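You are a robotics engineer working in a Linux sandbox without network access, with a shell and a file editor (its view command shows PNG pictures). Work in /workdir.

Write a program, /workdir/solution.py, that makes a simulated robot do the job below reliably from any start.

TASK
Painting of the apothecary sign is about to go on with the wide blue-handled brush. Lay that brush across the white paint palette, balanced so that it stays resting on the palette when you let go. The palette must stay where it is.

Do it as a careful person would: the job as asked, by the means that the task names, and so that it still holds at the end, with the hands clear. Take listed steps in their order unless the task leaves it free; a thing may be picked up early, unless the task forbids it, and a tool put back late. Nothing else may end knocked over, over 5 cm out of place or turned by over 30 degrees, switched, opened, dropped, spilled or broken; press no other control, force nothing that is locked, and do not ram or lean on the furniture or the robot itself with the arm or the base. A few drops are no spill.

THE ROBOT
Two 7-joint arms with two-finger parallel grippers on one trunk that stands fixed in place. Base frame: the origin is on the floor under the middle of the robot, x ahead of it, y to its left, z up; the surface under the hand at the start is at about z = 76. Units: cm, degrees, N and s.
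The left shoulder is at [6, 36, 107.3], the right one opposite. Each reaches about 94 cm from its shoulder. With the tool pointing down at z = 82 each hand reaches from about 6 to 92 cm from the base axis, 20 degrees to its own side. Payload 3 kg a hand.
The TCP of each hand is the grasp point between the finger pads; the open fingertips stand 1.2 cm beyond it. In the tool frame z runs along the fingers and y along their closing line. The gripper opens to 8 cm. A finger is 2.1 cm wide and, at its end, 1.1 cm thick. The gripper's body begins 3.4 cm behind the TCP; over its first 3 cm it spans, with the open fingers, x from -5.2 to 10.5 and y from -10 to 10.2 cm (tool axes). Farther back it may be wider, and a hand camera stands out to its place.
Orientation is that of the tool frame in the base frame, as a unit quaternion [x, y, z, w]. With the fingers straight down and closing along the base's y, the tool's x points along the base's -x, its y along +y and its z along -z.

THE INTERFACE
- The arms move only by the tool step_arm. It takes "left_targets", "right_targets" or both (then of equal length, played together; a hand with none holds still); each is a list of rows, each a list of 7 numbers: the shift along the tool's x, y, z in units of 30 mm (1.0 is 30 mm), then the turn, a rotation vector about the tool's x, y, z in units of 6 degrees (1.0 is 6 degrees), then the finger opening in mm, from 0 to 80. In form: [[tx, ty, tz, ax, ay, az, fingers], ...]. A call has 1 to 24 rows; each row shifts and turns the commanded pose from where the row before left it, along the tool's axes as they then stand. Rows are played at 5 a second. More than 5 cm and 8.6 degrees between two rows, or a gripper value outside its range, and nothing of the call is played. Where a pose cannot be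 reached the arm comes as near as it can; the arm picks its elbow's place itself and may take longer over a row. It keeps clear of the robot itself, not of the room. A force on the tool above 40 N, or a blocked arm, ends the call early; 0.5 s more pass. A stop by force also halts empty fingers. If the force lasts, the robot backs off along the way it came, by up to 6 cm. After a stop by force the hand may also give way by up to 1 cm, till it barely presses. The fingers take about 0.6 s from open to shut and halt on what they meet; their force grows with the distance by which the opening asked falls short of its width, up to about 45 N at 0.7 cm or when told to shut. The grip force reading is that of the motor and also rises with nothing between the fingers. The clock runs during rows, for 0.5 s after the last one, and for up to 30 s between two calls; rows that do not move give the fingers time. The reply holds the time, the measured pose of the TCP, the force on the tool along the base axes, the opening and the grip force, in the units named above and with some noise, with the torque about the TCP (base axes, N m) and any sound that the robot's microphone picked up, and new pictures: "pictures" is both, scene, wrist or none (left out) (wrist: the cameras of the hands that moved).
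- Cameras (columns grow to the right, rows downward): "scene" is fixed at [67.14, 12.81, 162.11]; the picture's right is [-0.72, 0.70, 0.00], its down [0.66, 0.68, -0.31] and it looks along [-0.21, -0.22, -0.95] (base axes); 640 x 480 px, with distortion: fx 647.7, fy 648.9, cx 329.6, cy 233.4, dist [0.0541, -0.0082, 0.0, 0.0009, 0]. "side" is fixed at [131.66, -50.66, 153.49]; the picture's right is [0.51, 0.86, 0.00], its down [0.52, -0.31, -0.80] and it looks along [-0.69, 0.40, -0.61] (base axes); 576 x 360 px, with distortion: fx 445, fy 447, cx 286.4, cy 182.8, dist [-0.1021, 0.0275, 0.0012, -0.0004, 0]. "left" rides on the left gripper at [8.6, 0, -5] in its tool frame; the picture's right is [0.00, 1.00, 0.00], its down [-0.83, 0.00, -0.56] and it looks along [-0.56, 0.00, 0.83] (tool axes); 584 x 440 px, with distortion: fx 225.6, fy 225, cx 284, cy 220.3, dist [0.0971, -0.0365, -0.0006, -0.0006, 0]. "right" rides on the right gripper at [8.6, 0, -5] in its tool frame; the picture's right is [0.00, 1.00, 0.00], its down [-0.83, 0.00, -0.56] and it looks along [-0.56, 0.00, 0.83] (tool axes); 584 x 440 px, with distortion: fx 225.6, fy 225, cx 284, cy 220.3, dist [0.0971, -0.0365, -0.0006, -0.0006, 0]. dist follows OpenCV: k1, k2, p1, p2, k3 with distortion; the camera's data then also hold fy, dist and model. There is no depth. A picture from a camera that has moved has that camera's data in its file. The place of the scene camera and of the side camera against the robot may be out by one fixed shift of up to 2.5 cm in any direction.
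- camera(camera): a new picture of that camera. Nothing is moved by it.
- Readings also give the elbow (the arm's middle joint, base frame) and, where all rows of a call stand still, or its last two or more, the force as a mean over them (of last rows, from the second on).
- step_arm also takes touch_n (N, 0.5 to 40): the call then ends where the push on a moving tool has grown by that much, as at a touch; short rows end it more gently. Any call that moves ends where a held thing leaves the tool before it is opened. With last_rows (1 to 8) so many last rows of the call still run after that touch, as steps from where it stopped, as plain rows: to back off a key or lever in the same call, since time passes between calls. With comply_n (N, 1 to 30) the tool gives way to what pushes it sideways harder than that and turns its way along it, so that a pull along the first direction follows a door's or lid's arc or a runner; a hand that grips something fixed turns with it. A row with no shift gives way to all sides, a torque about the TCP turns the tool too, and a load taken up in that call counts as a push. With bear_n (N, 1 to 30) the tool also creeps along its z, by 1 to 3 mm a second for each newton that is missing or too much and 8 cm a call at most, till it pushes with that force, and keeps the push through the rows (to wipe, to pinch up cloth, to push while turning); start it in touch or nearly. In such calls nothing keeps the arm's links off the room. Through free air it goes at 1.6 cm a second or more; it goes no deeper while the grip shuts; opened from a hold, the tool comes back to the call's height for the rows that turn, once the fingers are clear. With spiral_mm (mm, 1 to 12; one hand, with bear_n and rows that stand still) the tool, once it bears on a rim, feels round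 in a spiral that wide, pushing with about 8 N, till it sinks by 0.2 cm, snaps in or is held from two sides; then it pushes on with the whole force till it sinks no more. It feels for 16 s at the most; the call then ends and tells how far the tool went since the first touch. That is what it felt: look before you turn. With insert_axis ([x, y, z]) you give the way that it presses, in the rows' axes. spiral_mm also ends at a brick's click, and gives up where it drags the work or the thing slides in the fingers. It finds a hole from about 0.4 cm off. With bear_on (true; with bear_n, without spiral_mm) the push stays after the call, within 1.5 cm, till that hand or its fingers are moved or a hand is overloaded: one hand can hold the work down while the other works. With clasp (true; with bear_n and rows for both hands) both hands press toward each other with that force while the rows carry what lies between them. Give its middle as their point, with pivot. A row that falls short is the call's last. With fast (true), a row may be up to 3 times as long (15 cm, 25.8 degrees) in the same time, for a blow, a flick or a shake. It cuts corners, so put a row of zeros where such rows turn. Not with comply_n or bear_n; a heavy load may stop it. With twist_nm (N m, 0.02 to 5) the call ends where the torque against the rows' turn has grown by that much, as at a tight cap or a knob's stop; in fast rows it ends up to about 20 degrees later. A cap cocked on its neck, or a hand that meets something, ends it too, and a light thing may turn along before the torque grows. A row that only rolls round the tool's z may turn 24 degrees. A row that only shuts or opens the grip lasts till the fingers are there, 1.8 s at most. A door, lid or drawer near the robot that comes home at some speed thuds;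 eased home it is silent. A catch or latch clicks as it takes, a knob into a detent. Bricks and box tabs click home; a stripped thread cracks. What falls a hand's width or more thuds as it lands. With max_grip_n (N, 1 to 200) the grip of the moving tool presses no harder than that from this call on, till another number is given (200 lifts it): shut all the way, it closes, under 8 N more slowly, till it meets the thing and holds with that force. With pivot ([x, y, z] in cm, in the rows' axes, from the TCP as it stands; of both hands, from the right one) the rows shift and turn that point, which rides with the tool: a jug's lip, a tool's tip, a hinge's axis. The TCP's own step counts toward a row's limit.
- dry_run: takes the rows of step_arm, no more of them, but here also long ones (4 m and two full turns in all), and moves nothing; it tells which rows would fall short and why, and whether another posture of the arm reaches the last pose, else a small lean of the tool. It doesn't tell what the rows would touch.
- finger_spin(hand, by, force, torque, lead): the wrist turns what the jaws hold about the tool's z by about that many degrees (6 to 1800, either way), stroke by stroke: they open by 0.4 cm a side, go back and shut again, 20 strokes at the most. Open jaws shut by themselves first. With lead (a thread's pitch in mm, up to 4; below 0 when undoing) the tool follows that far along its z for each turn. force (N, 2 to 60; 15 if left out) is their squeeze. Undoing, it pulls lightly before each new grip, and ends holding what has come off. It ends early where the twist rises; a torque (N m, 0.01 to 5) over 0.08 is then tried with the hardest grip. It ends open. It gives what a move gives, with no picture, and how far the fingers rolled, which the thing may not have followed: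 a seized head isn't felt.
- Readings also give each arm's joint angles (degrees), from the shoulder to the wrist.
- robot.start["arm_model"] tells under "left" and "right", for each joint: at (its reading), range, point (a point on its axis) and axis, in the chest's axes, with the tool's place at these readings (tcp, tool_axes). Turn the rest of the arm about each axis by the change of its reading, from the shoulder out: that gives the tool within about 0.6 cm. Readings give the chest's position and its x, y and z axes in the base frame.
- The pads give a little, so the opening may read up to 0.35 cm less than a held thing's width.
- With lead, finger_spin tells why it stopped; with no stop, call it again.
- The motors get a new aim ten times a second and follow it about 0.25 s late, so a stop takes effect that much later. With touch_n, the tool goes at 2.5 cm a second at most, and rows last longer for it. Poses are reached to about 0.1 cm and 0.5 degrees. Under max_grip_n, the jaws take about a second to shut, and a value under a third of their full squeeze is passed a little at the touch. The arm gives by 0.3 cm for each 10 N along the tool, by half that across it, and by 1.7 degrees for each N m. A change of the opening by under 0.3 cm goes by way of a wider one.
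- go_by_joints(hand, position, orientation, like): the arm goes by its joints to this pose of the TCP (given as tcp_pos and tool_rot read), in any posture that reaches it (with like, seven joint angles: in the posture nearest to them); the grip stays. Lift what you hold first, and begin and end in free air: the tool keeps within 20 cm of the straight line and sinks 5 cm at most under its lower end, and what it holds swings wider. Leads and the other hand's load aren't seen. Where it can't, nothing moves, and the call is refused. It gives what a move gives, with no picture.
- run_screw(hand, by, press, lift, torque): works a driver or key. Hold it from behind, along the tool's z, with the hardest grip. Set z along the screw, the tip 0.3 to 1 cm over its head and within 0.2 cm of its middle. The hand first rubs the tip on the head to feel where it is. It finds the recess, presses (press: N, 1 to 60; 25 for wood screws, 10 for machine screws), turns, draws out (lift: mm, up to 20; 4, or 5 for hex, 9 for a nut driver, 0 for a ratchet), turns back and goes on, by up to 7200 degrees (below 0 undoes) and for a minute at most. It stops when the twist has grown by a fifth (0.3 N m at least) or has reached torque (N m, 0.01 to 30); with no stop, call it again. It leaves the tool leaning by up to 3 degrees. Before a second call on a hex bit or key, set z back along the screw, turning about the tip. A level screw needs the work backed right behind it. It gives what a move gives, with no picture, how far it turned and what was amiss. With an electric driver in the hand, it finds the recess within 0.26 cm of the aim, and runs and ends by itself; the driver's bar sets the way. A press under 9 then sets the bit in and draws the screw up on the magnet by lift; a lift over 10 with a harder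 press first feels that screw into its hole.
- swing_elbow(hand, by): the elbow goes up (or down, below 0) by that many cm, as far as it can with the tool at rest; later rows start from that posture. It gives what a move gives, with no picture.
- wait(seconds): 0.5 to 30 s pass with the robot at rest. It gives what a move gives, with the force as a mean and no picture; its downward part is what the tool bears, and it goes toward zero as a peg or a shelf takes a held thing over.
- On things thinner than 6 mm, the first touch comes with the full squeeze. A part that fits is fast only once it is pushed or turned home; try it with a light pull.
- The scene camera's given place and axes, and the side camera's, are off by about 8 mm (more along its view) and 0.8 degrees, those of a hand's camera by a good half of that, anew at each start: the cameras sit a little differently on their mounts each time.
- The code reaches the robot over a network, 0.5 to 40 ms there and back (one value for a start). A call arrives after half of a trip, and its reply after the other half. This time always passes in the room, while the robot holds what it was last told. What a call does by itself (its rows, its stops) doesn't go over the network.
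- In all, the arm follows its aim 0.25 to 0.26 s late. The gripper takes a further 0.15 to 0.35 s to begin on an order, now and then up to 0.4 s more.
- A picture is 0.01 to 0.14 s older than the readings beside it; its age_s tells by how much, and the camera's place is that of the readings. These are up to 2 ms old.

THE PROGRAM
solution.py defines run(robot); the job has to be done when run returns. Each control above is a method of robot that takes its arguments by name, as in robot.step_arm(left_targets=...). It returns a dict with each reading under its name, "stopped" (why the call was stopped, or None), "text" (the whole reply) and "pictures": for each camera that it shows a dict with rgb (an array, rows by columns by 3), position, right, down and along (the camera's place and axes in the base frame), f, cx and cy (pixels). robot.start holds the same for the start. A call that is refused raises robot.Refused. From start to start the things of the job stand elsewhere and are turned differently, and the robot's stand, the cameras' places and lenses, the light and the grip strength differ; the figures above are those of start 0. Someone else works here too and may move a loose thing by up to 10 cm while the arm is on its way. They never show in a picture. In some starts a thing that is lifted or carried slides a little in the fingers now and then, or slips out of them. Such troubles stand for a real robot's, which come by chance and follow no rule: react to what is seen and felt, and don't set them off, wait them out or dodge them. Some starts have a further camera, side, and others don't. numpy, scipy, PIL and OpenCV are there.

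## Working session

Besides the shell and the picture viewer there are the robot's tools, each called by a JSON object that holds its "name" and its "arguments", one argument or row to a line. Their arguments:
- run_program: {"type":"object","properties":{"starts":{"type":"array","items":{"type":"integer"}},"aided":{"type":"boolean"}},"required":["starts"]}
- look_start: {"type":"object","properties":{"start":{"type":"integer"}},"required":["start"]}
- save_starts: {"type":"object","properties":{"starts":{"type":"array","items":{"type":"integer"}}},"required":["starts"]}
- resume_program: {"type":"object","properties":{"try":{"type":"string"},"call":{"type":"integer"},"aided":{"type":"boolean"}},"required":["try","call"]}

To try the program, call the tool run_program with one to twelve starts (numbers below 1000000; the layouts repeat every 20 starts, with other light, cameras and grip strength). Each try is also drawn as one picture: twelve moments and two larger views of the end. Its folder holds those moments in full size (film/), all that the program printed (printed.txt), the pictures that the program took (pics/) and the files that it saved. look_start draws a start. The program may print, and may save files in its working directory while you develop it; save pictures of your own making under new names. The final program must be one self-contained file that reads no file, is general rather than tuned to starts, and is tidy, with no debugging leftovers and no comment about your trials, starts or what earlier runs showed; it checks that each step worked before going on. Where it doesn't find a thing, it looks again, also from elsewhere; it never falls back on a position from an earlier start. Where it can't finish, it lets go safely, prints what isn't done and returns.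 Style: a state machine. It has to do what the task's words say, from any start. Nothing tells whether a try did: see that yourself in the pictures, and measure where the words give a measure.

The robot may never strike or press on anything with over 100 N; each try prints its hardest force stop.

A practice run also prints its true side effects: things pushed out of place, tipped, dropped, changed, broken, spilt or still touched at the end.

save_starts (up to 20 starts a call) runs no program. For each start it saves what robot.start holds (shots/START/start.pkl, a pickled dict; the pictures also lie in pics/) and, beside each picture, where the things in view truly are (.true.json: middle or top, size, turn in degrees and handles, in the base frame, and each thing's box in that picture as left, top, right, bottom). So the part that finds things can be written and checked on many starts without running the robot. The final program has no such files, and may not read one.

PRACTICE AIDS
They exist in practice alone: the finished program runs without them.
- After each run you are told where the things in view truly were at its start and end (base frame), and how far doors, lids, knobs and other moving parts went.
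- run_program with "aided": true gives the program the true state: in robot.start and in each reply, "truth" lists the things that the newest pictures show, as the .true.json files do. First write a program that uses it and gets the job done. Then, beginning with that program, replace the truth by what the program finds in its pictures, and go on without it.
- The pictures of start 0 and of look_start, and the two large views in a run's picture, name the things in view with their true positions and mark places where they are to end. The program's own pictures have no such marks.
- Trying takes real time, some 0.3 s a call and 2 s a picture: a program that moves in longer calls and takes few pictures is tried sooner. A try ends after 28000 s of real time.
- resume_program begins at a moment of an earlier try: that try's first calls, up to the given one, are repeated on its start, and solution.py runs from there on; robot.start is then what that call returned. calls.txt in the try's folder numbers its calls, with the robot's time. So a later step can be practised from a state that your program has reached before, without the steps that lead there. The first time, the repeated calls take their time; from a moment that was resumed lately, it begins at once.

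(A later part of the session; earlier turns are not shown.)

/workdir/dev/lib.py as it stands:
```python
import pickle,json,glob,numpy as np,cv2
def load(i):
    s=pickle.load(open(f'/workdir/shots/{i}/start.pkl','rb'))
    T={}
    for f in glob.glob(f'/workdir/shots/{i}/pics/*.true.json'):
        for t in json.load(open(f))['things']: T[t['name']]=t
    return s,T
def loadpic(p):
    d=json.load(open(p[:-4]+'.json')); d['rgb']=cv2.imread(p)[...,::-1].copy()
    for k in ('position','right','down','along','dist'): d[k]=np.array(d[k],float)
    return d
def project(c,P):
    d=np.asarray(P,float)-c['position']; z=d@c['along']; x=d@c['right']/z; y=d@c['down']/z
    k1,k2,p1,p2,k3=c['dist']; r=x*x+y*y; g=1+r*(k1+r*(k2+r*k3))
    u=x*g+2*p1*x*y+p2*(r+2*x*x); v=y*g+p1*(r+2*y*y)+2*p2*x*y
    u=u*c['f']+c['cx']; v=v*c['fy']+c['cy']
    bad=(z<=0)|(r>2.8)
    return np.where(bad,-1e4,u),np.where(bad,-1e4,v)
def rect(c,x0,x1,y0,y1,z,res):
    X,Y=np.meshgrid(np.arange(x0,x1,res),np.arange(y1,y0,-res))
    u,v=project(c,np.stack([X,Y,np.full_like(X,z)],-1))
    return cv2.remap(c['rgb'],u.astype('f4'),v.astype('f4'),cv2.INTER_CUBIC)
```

```bash
cd /workdir/dev; cat > vision.py <<'E'
"""Lay the wide blue-handled brush across the white paint palette.

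A state machine: survey the table, study the palette, pick the brush up by its
handle, carry it over, lower it by touch, let go and check how it rests.
Lengths are in cm and angles in degrees, in the base frame unless noted.
"""
from dataclasses import dataclass

import cv2
import numpy as np
from scipy.optimize import least_squares, minimize
from scipy.spatial.transform import Rotation

TABLE_Z = 76.0

# The brush; stations along it count from its middle toward the bristles.
BRUSH_HALF = 10.5
BRUSH_RADIUS = 0.7
COLLAR = 0.95               # where the blue handle meets the ferrule
COLLAR_RADIUS = 0.62
BRISTLES = 9.25             # middle of the tuft
HANDLE_LENGTH = BRUSH_HALF + COLLAR

# The palette: a rounded rectangle with two rows of three wells.
PALETTE_HALF = np.array([6.22, 4.08])
PALETTE_HEIGHT = 1.2
WELL_RADIUS = 1.75
WELLS = [(a, b) for a in (-4.15, 0.0, 4.15) for b in (-1.88, 1.88)]

UP = np.array([0.0, 0.0, 1.0])


# ---------------------------------------------------------------- geometry

def wrap(angle, period=360.0):
    return (angle + period / 2) % period - period / 2


def heading(vector):
    return float(np.degrees(np.arctan2(vector[1], vector[0])))


def direction(yaw, pitch=0.0):
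    yaw, pitch = np.radians([yaw, pitch])
    return np.array([np.cos(yaw) * np.cos(pitch), np.sin(yaw) * np.cos(pitch), np.sin(pitch)])


def turned(points, yaw):
    """Plane points turned about the origin."""
    c, s = direction(yaw)[:2]
    return np.asarray(points, float) @ np.array([[c, s], [-s, c]])


def at_height(point, z):
    return np.array([point[0], point[1], z], float)


def gap(a, b):
    """Distance between two points as seen from above."""
    return float(np.hypot(a[0] - b[0], a[1] - b[1]))


@dataclass
class Brush:
    middle: np.ndarray
    yaw: float              # from the handle toward the bristles
    pitch: float = 0.0      # positive with the bristles up

    def point(self, station):
        return self.middle + station * direction(self.yaw, self.pitch)


@dataclass
class Palette:
    middle: np.ndarray      # of its top face
    yaw: float              # of its long side

    def inset(self, points):
        """How far plane points lie inside the rim (negative outside)."""
        local = turned(np.asarray(points)[..., :2] - self.middle[:2], -self.yaw)
        return np.min(PALETTE_HALF - np.abs(local), axis=-1)


# ------------------------------------------------------------------ vision

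def project(picture, points):
    """Pixel columns and rows of points; far outside the picture where unseen."""
    offset = np.asarray(points, float) - picture["position"]
    depth = np.maximum(offset @ picture["along"], 1e-3)
    x, y = offset @ picture["right"] / depth, offset @ picture["down"] / depth
    r2 = np.minimum(x * x + y * y, 10.0)
    k1, k2, p1, p2, k3 = picture.get("dist", (0.0,) * 5)
    gain = 1 + r2 * (k1 + r2 * (k2 + r2 * k3))
    u = (x * gain + 2 * p1 * x * y + p2 * (r2 + 2 * x * x)) * picture["f"] + picture["cx"]
    v = (y * gain + p1 * (r2 + 2 * y * y) + 2 * p2 * x * y) * picture.get("fy", picture["f"]) + picture["cy"]
    rows, columns = picture["rgb"].shape[:2]
    seen = r2 < 1.3 * (rows ** 2 + columns ** 2) / (2 * picture["f"]) ** 2
    return np.where(seen, u, -1e3), np.where(seen, v, -1e3)


def table_colour(picture):
    """The colour of the grey table, which fills most of every picture."""
    pixels = picture["rgb"][::4, ::4].reshape(-1, 3).astype(np.float32) + 1
    grey = (pixels.min(1) > 0.65 * pixels.max(1)) & (pixels.max(1) > 60)
    return np.median(pixels[grey] if grey.any() else pixels, axis=0)


class TopView:
    """A picture redrawn on a level plane, in colours relative to the table's."""

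    def __init__(self, picture, centre, half, z, cell):
        self.eye = np.asarray(picture["position"], float)
        self.z, self.cell = z, cell
        self.origin = np.asarray(centre[:2], float) - half
        steps = np.arange(int(2 * half / cell) + 1) * cell
        self.xy = np.stack(np.meshgrid(self.origin[0] + steps, self.origin[1] + steps), axis=-1)
        u, v = project(picture, np.dstack([self.xy, np.full(self.xy.shape[:2], z)]))
        rows, columns = picture["rgb"].shape[:2]
        self.valid = (u >= 0) & (u <= columns - 1) & (v >= 0) & (v <= rows - 1)
        smooth = cv2.GaussianBlur(picture["rgb"].astype(np.float32), (0, 0), 0.6)
        self.rgb = cv2.remap(smooth / table_colour(picture), u.astype(np.float32), v.astype(np.float32),
                             cv2.INTER_LINEAR, borderMode=cv2.BORDER_REPLICATE)

    def sample(self, layer, points):
        """Values of a layer of this view at plane points; zero outside it."""
        points = np.asarray(points, float)
        cells = ((points[..., :2] - self.origin) / self.cell).astype(np.float32).reshape(1, -1, 2)
        values = cv2.remap(layer.astype(np.float32, copy=False), cells, None, cv2.INTER_LINEAR)
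        return values.reshape(points.shape[:-1] + layer.shape[2:])

    def gradient(self, blur):
        """Per channel, the relative change of brightness per cm along x and y."""
        level = np.log(cv2.GaussianBlur(self.rgb, (0, 0), blur / self.cell) + 0.25)
        inner = cv2.erode(self.valid.astype(np.uint8), np.ones((7, 7), np.uint8))[..., None]
        scale = inner / np.float32(8 * self.cell)
        return cv2.Sobel(level, cv2.CV_32F, 1, 0) * scale, cv2.Sobel(level, cv2.CV_32F, 0, 1) * scale


@dataclass
class Sighting:
    """Both ends of the blue handle, where the lines of sight meet a level plane."""
    eye: np.ndarray
    tip: np.ndarray
    collar: np.ndarray
    bristles_seen: bool

    def misses(self, brush):
        """Offsets of a supposed brush from the two lines of sight."""
        axis = direction(brush.yaw, brush.pitch)
        collar = brush.point(COLLAR)
        outward = self.eye - collar - ((self.eye - collar) @ axis) * axis
        collar = collar + COLLAR_RADIUS * outward / np.linalg.norm(outward)
        return np.concatenate([
            np.cross(point - self.eye, (seen - self.eye) / np.linalg.norm(seen - self.eye))
            for point, seen in ((brush.point(-BRUSH_HALF), self.tip), (collar, self.collar))])


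def handle_shapes(view):
    """The long, slender blue patches of a view, as (thin end, thick end)."""
    red, green, blue = np.moveaxis(view.rgb, 2, 0)
    mask = view.valid & (blue - red > 0.09) & (blue + 0.04 > 1.45 * (red + 0.04)) & (green > red)
    mask = cv2.morphologyEx(mask.astype(np.uint8), cv2.MORPH_CLOSE, np.ones((3, 3), np.uint8))
    count, labels, stats, _ = cv2.connectedComponentsWithStats(mask)
    for label in range(1, count):
        if not 4.0 < stats[label, cv2.CC_STAT_AREA] * view.cell ** 2 < 45.0:
            continue
        points = view.xy[labels == label]
        centre = points.mean(0)
        axis, normal = np.linalg.svd(points - centre, full_matrices=False)[2]
        along, across = (points - centre) @ axis, (points - centre) @ normal
        core = along[np.abs(across) < 0.3]
        if len(core) < 20 or not 8.0 < np.ptp(core) < 17.0 or across.std() > 0.08 * np.ptp(core):
            continue
        ends = [centre + core.min() * axis, centre + core.max() * axis]
        beyond = [ends[0] - 0.3 * axis, ends[1] + 0.3 * axis]
        if view.sample(view.valid, beyond).min() < 0.9:
            continue
        yield ends if core.max() < -core.min() else ends[::-1]


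def bristles_at(view, tip, collar):
    """Whether a tan tuft lies where this handle points."""
    reach = (BRISTLES + BRUSH_HALF) / HANDLE_LENGTH + np.linspace(-0.25, 0.25, 21)
    red, green, blue = view.sample(view.rgb * view.valid[..., None], tip + np.outer(reach, collar - tip)).T
    return np.count_nonzero((red > 0.7) & (red > 1.25 * blue) & (green > 1.1 * blue) & (red > green)) >= 3


def sight_brush(picture, near, radius, z, cell=0.1, yaw=None):
    """The brush in a picture, or None.

    It is known by its bristles, or, if they are out of view, by the expected yaw.
    """
    view = TopView(picture, near, radius + BRUSH_HALF + 2, z, cell)
    found = []
    for thin, thick in handle_shapes(view):
        for tip, collar in ((thin, thick), (thick, thin)):
            bristles = bristles_at(view, tip, collar)
            if yaw is None and not bristles:
                continue
            if yaw is not None and abs(wrap(heading(collar - tip) - yaw)) > 30:
                continue
            found.append(Sighting(view.eye, at_height(tip, z), at_height(collar, z), bristles))
            break
    return min(found, key=lambda s: abs(gap(s.tip, s.collar) - HANDLE_LENGTH), default=None)


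def fit_brush(sightings, level_at=None):
    """The brush that explains the sightings, and the worst miss.

    With level_at it is taken to lie level with its axis at that height.
    """
    last = sightings[-1]

    def brush(v):
        if level_at is None:
            return Brush(np.array([v[0], v[1], v[3]]), v[2], v[4])
        return Brush(at_height(v, level_at), v[2])

    guess = [*last.collar[:2], heading(last.collar - last.tip)]
    if level_at is None:
        guess += [last.collar[2], 0.0]
    fit = least_squares(lambda v: np.concatenate([s.misses(brush(v)) for s in sightings]), guess)
    return brush(fit.x), float(np.linalg.norm(fit.fun.reshape(-1, 3), axis=1).max())


def palette_contours():
    """Points on the rim and round the wells, and the angles of their normals."""
    points, normals = [], []
    for side, (reach, span) in enumerate([PALETTE_HALF, PALETTE_HALF[::-1]] * 2):
        offsets = np.arange(0.8 - span, span - 0.7, 0.2)
        points.append(turned(np.c_[np.full_like(offsets, reach), offsets], 90 * side))
        normals.append(np.full_like(offsets, np.radians(90 * side)))
    angles = np.linspace(0, 2 * np.pi, 36, endpoint=False)
    for well in WELLS:
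        points.append(well + WELL_RADIUS * np.c_[np.cos(angles), np.sin(angles)])
        normals.append(angles)
    return np.vstack(points), np.concatenate(normals)


def edge_field(view, blur):
    """Edge directions as doubled angles, so that faint and strong edges count alike."""
    gx, gy = view.gradient(blur)
    strength = (gx * gx + gy * gy).mean(2) + 0.12 ** 2
    return np.dstack([(gx * gx - gy * gy).mean(2) / strength, (2 * gx * gy).mean(2) / strength])


def is_white(view, palette):
    """Whether the flat between the wells is colourless and no darker than the table."""
    spots = [(a, b) for a in (-5.7, -2.07, 2.07, 5.7) for b in (-3.5, 0.0, 3.5)]
    colours = view.sample(view.rgb, palette.middle[:2] + turned(spots, palette.yaw))
    return np.count_nonzero((colours.min(1) > 0.8) & (colours.min(1) > 0.8 * colours.max(1))) >= 4


def find_palette(picture, near, radius, z):
    """The palette in a picture, by the edges of its rim and wells, or None."""
    points, normals = palette_contours()

    def pattern(yaw):
        doubled = 2 * (normals + np.radians(yaw))
        return np.c_[np.cos(doubled), np.sin(doubled)] / len(normals)

    coarse = TopView(picture, near, radius + 8, z, 0.2)
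    field = edge_field(coarse, 0.22)
    size = int(np.linalg.norm(PALETTE_HALF) / coarse.cell) + 1
    best = (-1.0, None)
    for yaw in range(0, 180, 4):
        cells = np.rint(turned(points, yaw) / coarse.cell).astype(int) + size
        kernel = np.zeros((2 * size + 1, 2 * size + 1, 2), np.float32)
        np.add.at(kernel, (cells[:, 1], cells[:, 0]), pattern(yaw))
        _, score, _, (column, row) = cv2.minMaxLoc(cv2.matchTemplate(field, kernel, cv2.TM_CCORR))
        if score > best[0]:
            best = (score, [*coarse.xy[row + size, column + size], yaw, 1.0])

    fine = TopView(picture, best[1], 10, z, 0.1)
    field = edge_field(fine, 0.13)

    def mismatch(v):
        return -np.sum(fine.sample(field, v[:2] + v[3] * turned(points, v[2])) * pattern(v[2]))

    fits = []
    for scale in (0.95, 1.0, 1.05):
        start = np.array(best[1]) * [1, 1, 1, scale]
        simplex = np.vstack([start, start + np.diag([0.2, 0.2, 2.0, 0.02])])
        fits.append(minimize(mismatch, start, method="Nelder-Mead",
                             options={"initial_simplex": simplex, "xatol": 0.01, "fatol": 1e-3}))
    fit = min(fits, key=lambda f: f.fun)
    palette = Palette(at_height(fit.x, z), wrap(fit.x[2], 180))
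    palette.score, palette.scale, palette.white = -fit.fun, fit.x[3], is_white(fine, palette)
    return palette
E
cat > t1.py <<'E'
from lib import load
from vision import *
import sys,time
for i in map(int,sys.argv[1:]):
    s,T=load(i); b=T['varnish brush']; p=T['paint palette']; out=f'{i:3d}'
    for c in ('scene','side','left','right'):
        if c not in s['pictures']: out+=' | none'; continue
        pic=s['pictures'][c]; t=time.time()
        sg=sight_brush(pic,(62,0),35,76.7,0.15)
        out+=f' |{c[:2]} '
        if sg:
            B,m=fit_brush([sg],76.7); e=B.middle-b['centre']; out+='B%4.1f %4.1f %3.0f L%4.1f'%(e[0],e[1],wrap(B.yaw-b['yaw']),gap(sg.tip,sg.collar))
        else: out+='B-'
        P=find_palette(pic,(70,0),35,77.2); e=P.middle-p['centre']
        if np.hypot(*e[:2])<6: out+=' P%4.1f %4.1f %2.0f s%.2f %d'%(e[0],e[1],wrap(P.yaw-p['yaw']-53.7,180),P.score,P.white)
        else: out+=' PX s%.2f %d'%(P.score,P.white)
    print(out,'%.1f'%(time.time()-t))
E
python3 t1.py $(seq 0 39)
```

```text
  0 |sc B 0.7  0.8   1 L11.1 P 1.9  0.4  1 s0.75 1 |si B- P 0.1  1.8  0 s0.56 1 |le B- P 0.1  0.2  1 s0.68 1 |ri B- P 0.4 -0.2  1 s0.68 1 2.5
  1 |sc B 2.6  1.3   1 L11.1 P 3.0  1.4  2 s0.76 1 |si B-1.7  1.5   2 L10.8 P-0.8  1.4  2 s0.61 1 |le B 0.2 -0.4   1 L11.7 PX s0.36 1 |ri B- P 0.7  0.5  2 s0.53 1 2.3
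  2 |sc B 0.2 -0.1   2 L11.3 P 0.7  0.1  2 s0.75 1 |si B-0.6 -0.0   4 L10.7 P-0.3 -0.0  1 s0.60 1 |le B- P-0.0 -0.2 -0 s0.69 1 |ri B 0.2  0.4  -0 L10.5 P 0.8 -0.1  1 s0.66 1 2.6
  3 |sc B-1.9 -0.6   0 L10.7 P-1.4 -1.1  0 s0.72 1 |si B-3.9  1.8  -4 L 9.9 P-2.6  0.9  0 s0.60 1 |le B 0.0  0.0   0 L10.4 P 0.1  0.1  1 s0.69 1 |ri B-0.1 -0.2   1 L10.4 P 0.2 -0.6  1 s0.67 1 2.6
  4 |sc B-1.8 -0.2   0 L10.8 P-1.6 -0.1  1 s0.73 1 |si B-2.8  1.0  -1 L11.3 P-2.2  0.6  1 s0.66 1 |le B-0.5 -0.3  -0 L10.4 P-0.8 -0.0  1 s0.69 1 |ri B- P 0.2  0.8  1 s0.67 1 2.7
  5 |sc B-1.4  1.6  -0 L11.1 P-0.7  1.3  0 s0.74 1 |si B-2.0  1.4   4 L10.1 P-1.8  1.3  0 s0.66 1 |le B-0.6 -0.2   0 L12.0 P 0.3 -0.4  0 s0.77 1 |ri B-0.2 -0.1  -1 L10.7 PX s0.40 1 2.5
  6 |sc B-1.5  0.3   0 L11.1 P-0.5  0.2  0 s0.72 1 |si B- P-1.3 -0.5  1 s0.60 1 |le B- P-0.5  0.7  0 s0.75 1 |ri B- P 0.3  0.5  1 s0.54 1 2.8
  7 |sc B-1.8  0.5   0 L11.4 P-1.4  0.4  1 s0.75 1 |si B-1.3  0.9  -3 L 9.5 P-1.7  0.5  1 s0.64 1 |le B- PX s0.37 0 |ri B-0.1  0.9   1 L12.5 PX s0.43 1 2.8
  8 |sc B 0.2 -1.5   0 L11.1 P 0.6 -1.6  1 s0.74 1 |si B-2.5 -0.9  -2 L 9.8 P-1.9 -1.0  2 s0.70 1 |le B- P-0.2  0.7  1 s0.72 1 |ri B 0.1 -1.1   2 L11.1 PX s0.40 1 2.6
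  9 |sc B 2.4  0.1  -0 L11.0 P 3.0 -0.7  1 s0.75 1 |si B 0.3  2.1   2 L10.1 P 0.7  1.5  1 s0.64 1 |le B-0.3 -0.5   0 L11.4 P-0.1 -0.7  0 s0.57 1 |ri B- PX s0.39 1 2.6
 10 |sc B-1.2 -1.4  -0 L11.1 P-1.0 -1.6  1 s0.75 1 |si B-2.3 -0.1  -2 L10.8 P-1.6  0.0  1 s0.68 1 |le B- P 0.0 -0.0  0 s0.70 1 |ri B 0.1 -0.4  -1 L10.1 P 0.0 -0.4  2 s0.53 1 2.7
 11 |sc B-2.9  0.7  -1 L11.0 P-2.0 -0.5  0 s0.72 1 |si B- P-1.4  0.7  2 s0.67 1 |le B 0.1 -0.2  -0 L11.1 P-0.0 -0.0  1 s0.60 1 |ri B- P-0.2 -0.1  1 s0.71 1 2.8
 12 |sc B 0.3  1.5  -0 L10.4 P 0.4  1.5  1 s0.72 1 |si B-0.6  2.2   1 L10.6 P 0.3  1.9  1 s0.66 1 |le B- P-0.8  0.0  1 s0.64 1 |ri B 0.3 -0.3  -1 L11.0 P 0.1 -0.8  1 s0.67 1 3.0
 13 |sc B-1.4 -0.8  -0 L11.2 P-1.0 -1.2  0 s0.74 1 |si B-1.9 -2.0  -2 L 9.8 P-1.2 -1.4  1 s0.63 1 |le B-0.1 -1.1   2 L10.8 PX s0.43 0 |ri B 0.4 -0.3  -3 L 9.3 PX s0.36 0 2.4
 14 |sc B 0.4 -0.4  -0 L10.5 P 1.0 -0.8  0 s0.73 1 |si B- PX s0.47 0 |le B- P-0.7  1.4  1 s0.65 1 |ri B 0.4  0.2   0 L11.7 PX s0.40 1 2.9
 15 |sc B-1.4  1.1   0 L11.2 P-1.4  1.1  1 s0.75 1 |si B-3.0 -0.3  -0 L10.5 P-2.4 -0.2  1 s0.60 1 |le B- PX s0.36 1 |ri B- P 0.2 -0.8  1 s0.64 1 2.7
 16 |sc B-2.2 -0.7  -0 L10.9 P-2.3 -0.7  2 s0.75 1 |si B-1.8 -0.9  -2 L 9.8 P-1.6 -1.2  1 s0.67 1 |le B- P 0.2 -0.3  2 s0.65 1 |ri B 0.1  0.5  -1 L10.9 P-0.0  0.0  1 s0.61 1 2.9
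 17 |sc B-0.5  2.7   1 L10.7 P-0.2  2.7  0 s0.76 1 |si B-1.3  2.3  -1 L11.3 P-0.7  2.0  1 s0.68 1 |le B-0.7  0.5  -2 L 8.8 PX s0.37 1 |ri B-0.7 -1.5   2 L 9.9 P-0.9 -1.2 -0 s0.67 1 3.5
 18 |sc B-0.5  1.1   1 L10.2 P-0.0  1.0  1 s0.74 1 |si B-2.5 -2.3   0 L11.7 P-2.1 -3.0  2 s0.65 1 |le B 0.1 -0.3  -0 L10.8 P 0.3 -0.3  1 s0.72 1 |ri B 0.6  0.8   0 L11.0 P 0.9  0.1  1 s0.70 1 2.6
 19 |sc B-1.5  3.0  -1 L11.1 P-1.3  2.5  1 s0.75 1 |si B- P-0.4  1.1  1 s0.66 1 |le B-0.0 -0.4  -1 L11.0 P-0.1 -0.3 -1 s0.60 1 |ri B- PX s0.42 1 2.3
 20 |sc B 2.2  0.8  -1 L10.8 P 2.2  0.5  0 s0.73 1 |si B 0.9 -0.7   1 L10.7 P 1.2 -1.0  1 s0.67 1 |le B- P-0.1  0.3  1 s0.66 1 |ri B- P-0.5  0.4  0 s0.67 1 2.6
 21 |sc B 0.1  0.9   0 L11.1 P 0.7  0.4  0 s0.75 1 |si B-1.2 -0.7  -0 L11.4 P 0.1 -0.8  1 s0.73 1 |le B-0.3 -0.1   1 L11.4 PX s0.38 0 |ri B-0.7  0.2  -0 L10.7 PX s0.37 1 2.6
 22 |sc B 0.7 -1.6  -0 L11.3 P 1.1 -2.0  0 s0.75 1 |si B-0.6 -0.4   3 L 9.8 P-0.4 -0.4 -0 s0.65 1 |le B- P-0.0 -0.5  1 s0.67 1 |ri B- P-0.3 -0.0  1 s0.65 1 2.6
 23 |sc B 0.7 -1.7   1 L10.9 P 1.6 -1.8  2 s0.76 1 |si B-2.2 -1.6  -1 L10.5 P-1.3 -2.0  1 s0.60 1 |le B 0.3 -0.2  -0 L11.0 P 0.7 -0.8  0 s0.60 1 |ri B- P-0.7 -0.6  1 s0.70 1 2.9
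 24 |sc B 0.5  1.9  -0 L10.8 P 0.9  1.7  1 s0.76 1 |si B-2.7  1.4  -1 L11.6 P-2.1  1.0  0 s0.51 1 |le B-0.7 -0.7  -0 L11.1 P-0.4 -0.9  0 s0.66 1 |ri B 0.5 -0.4   2 L10.7 P 0.3 -0.3  1 s0.66 1 2.8
 25 |sc B 0.1  0.8   0 L10.8 P 0.2  0.8  1 s0.73 1 |si B- P-0.7  2.3  1 s0.64 1 |le B 0.5  0.6  -0 L11.0 P-0.3  0.6  0 s0.75 1 |ri B-0.5 -0.3  -2 L10.2 PX s0.35 0 2.3
 26 |sc B 0.4  0.0   1 L11.0 P 1.0  0.1  1 s0.73 1 |si B-0.8 -2.5  -3 L10.1 P-0.5 -2.9  0 s0.65 1 |le B- P-0.4  0.3  0 s0.77 1 |ri B 0.1 -0.2   1 L11.6 P 0.2 -0.2  2 s0.66 1 2.4
 27 |sc B 1.8 -1.2   0 L10.6 P 1.6 -1.2  1 s0.71 1 |si B 0.3 -1.7  -1 L 9.9 P 0.7 -1.9  1 s0.62 1 |le B 0.1 -0.1  -0 L10.7 PX s0.36 0 |ri B 0.1 -0.5   1 L11.7 P-0.3 -0.4  1 s0.53 1 2.7
 28 |sc B-0.4  1.6  -0 L10.5 P-0.3  1.5  1 s0.75 1 |si B-0.5  1.4  -3 L 8.7 P-0.9  1.4  2 s0.68 1 |le B- P 1.1 -1.0  2 s0.71 1 |ri B 0.5 -0.3   1 L10.9 P 0.0 -0.2  1 s0.66 1 2.7
 29 |sc B-2.1  3.9   0 L11.4 P-1.5  3.1 -0 s0.75 1 |si B-1.2  2.0   4 L 9.8 P-1.4  2.1  0 s0.51 1 |le B-0.1 -0.4   1 L11.4 P-0.2 -0.4  2 s0.57 1 |ri B 0.4  0.1  -2 L10.1 P 1.7 -0.1  2 s0.55 1 2.3
 30 |sc B-2.7  1.0   1 L11.0 P-2.3  1.0  2 s0.74 1 |si B-2.4  2.0   0 L10.8 P-1.6  1.8  0 s0.62 1 |le B- P 0.5 -0.1  0 s0.75 1 |ri B- PX s0.40 1 3.5
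 31 |sc B-0.2  0.6   0 L11.1 P 0.9  0.1  1 s0.71 1 |si B-2.1 -1.1   2 L10.2 P-1.6 -1.3  1 s0.71 1 |le B-0.6 -0.2  -0 L11.4 PX s0.36 1 |ri B- P-0.2  0.0  1 s0.57 1 3.5
 32 |sc B-0.2 -0.9  -0 L11.0 P-0.1 -0.9  1 s0.74 1 |si B 0.9  0.4   1 L10.9 P 1.6  0.2  1 s0.66 1 |le B 0.2 -0.3   0 L10.9 P 0.8 -0.4  1 s0.72 1 |ri B-0.3 -1.0  -0 L11.3 P-0.5 -1.1  2 s0.62 1 3.4
 33 |sc B-2.4  1.2   0 L11.1 P-2.1  1.2  1 s0.75 1 |si B-4.3 -0.7  -3 L10.3 P-3.4 -0.6  1 s0.62 1 |le B- P-0.0 -0.1  2 s0.60 1 |ri B-0.5 -0.4  -1 L10.4 P-0.3 -0.5  2 s0.49 1 3.6
 34 |sc B 2.9 -1.5  -0 L10.9 P 3.8 -1.9  1 s0.73 1 |si B-0.8 -0.5  -5 L 9.9 P-0.5 -0.7  1 s0.64 1 |le B-0.6  0.2   2 L10.1 P-0.9  0.2  1 s0.53 1 |ri B 0.5  0.0   1 L11.7 PX s0.42 1 3.7
 35 |sc B-0.7 -3.2   1 L11.0 P-0.3 -3.2  1 s0.75 1 |si B 1.2 -0.5   2 L10.3 P 1.8 -0.6  1 s0.64 1 |le B-1.5 -0.5  -2 L 9.2 PX s0.36 0 |ri B-0.0  0.5   2 L10.5 P 0.3  0.5  2 s0.72 1 4.0
 36 |sc B-0.1 -0.3   0 L11.5 P 0.7 -0.3  2 s0.75 1 |si B-0.2 -0.9  -0 L10.5 P 0.2 -0.9  1 s0.67 1 |le B- P 0.7 -0.7  1 s0.70 1 |ri B- P-0.4 -0.1  2 s0.48 1 2.3
 37 |sc B 1.3  0.9   0 L 9.8 P 2.3  0.5  0 s0.72 1 |si B-1.6  2.7  -3 L10.8 P-1.1  2.2  0 s0.63 1 |le B-0.0 -0.1  -1 L10.4 P-0.1 -0.2 -0 s0.63 1 |ri B- PX s0.39 1 2.5
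 38 |sc B 0.2  1.4  -0 L11.3 P 0.3  0.8  0 s0.75 1 |si B-1.7  1.8  -1 L11.1 P-1.3  1.3  0 s0.64 1 |le B-0.2 -0.2  -3 L 9.9 P 0.6 -0.9  1 s0.68 1 |ri B- P-0.5 -0.8  1 s0.72 1 2.6
 39 |sc B-0.4 -1.0  -1 L10.9 P-0.2 -1.0  1 s0.75 1 |si B- P-2.1 -1.8  1 s0.64 1 |le B- P 0.1  0.3  1 s0.68 1 |ri B 0.2 -0.6   0 L11.1 P-0.3 -0.8  0 s0.73 1 2.7
```

```bash
cd /workdir/dev; cat > clut.py <<'E'
from vision import *
class Clearance:
    """Distance to the nearest thing on the table, leaving out one thing."""

    def __init__(self, picture, centre, half, left_out):
        self.view = view = TopView(picture, centre, half, TABLE_Z + 0.8, 0.1)
        gx, gy = view.gradient(0.15)
        edges = np.hypot(gx, gy).max(2) > 0.4
        coloured = view.rgb.min(2) + 0.1 < 0.7 * (view.rgb.max(2) + 0.1)
        clutter = ((edges | coloured) & view.valid & ~left_out(view.xy)).astype(np.uint8)
        _, labels, stats, _ = cv2.connectedComponentsWithStats(clutter)
        extent = np.hypot(stats[:, cv2.CC_STAT_WIDTH], stats[:, cv2.CC_STAT_HEIGHT]) * view.cell
        free = (labels == 0) | (extent[labels] < 3.2)
        self.distance = cv2.distanceTransform(free.astype(np.uint8), cv2.DIST_L2, 5) * view.cell
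if __name__=='__main__':
    from lib import *
    ims=[]
    items=[(loadpic(f'../runs/003_start{i}/pics/002_right.png'),load(i)[1]) for i in (0,1,11,12)]+[(load(i)[0]['pictures']['scene'],load(i)[1]) for i in (10,19,8,17)]
    for pic,T in items:
        P=find_palette(pic,T['paint palette']['centre'],6,77.2); print(P,P.score,P.scale)
        c=Clearance(pic,P.middle,16,lambda xy:P.inset(xy)>-1.0)
        im=np.clip(c.view.rgb*130,0,255).astype('u1')[...,::-1].copy(); im[c.distance==0]=im[c.distance==0]//2+np.array([0,0,127],'u1')
        cv2.circle(im,(160,160),105,(255,0,0),1); ims.append(im[::-1][:320,:320])
    cv2.imwrite('a.png',np.vstack([np.hstack(ims[:4]),np.hstack(ims[4:])]))
E
python3 clut.py
```

```text
Palette(middle=array([74.6046717 , -8.94554687, 77.2       ]), yaw=np.float64(-35.08802119653342)) 0.7507172746350399 1.0064136759220992
Palette(middle=array([85.04647028, -8.50677655, 77.2       ]), yaw=np.float64(-34.60906204195362)) 0.7501228635766435 1.0027725174860422
Palette(middle=array([86.3566096 , -6.20342378, 77.2       ]), yaw=np.float64(54.17511754394417)) 0.7412076460613264 1.0055159279772563
Palette(middle=array([79.38866999, -4.0426062 , 77.2       ]), yaw=np.float64(-35.61788408552013)) 0.754195345864849 0.9961659167619868
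Palette(middle=array([ 78.30191626, -10.34548295,  77.2       ]), yaw=np.float64(-36.27898509904105)) 0.7457656722645236 1.0244732409730744
Palette(middle=array([78.03393759, -6.34745409, 77.2       ]), yaw=np.float64(-35.492398194645205)) 0.750353595491644 1.0227320617158324
Palette(middle=array([ 81.58535563, -16.97127953,  77.2       ]), yaw=np.float64(-39.93528719201538)) 0.744623722037614 1.0207188968464465
Palette(middle=array([78.98031492, -7.75349122, 77.2       ]), yaw=np.float64(47.12509528720756)) 0.7551397114170864 1.0346284787248674
```

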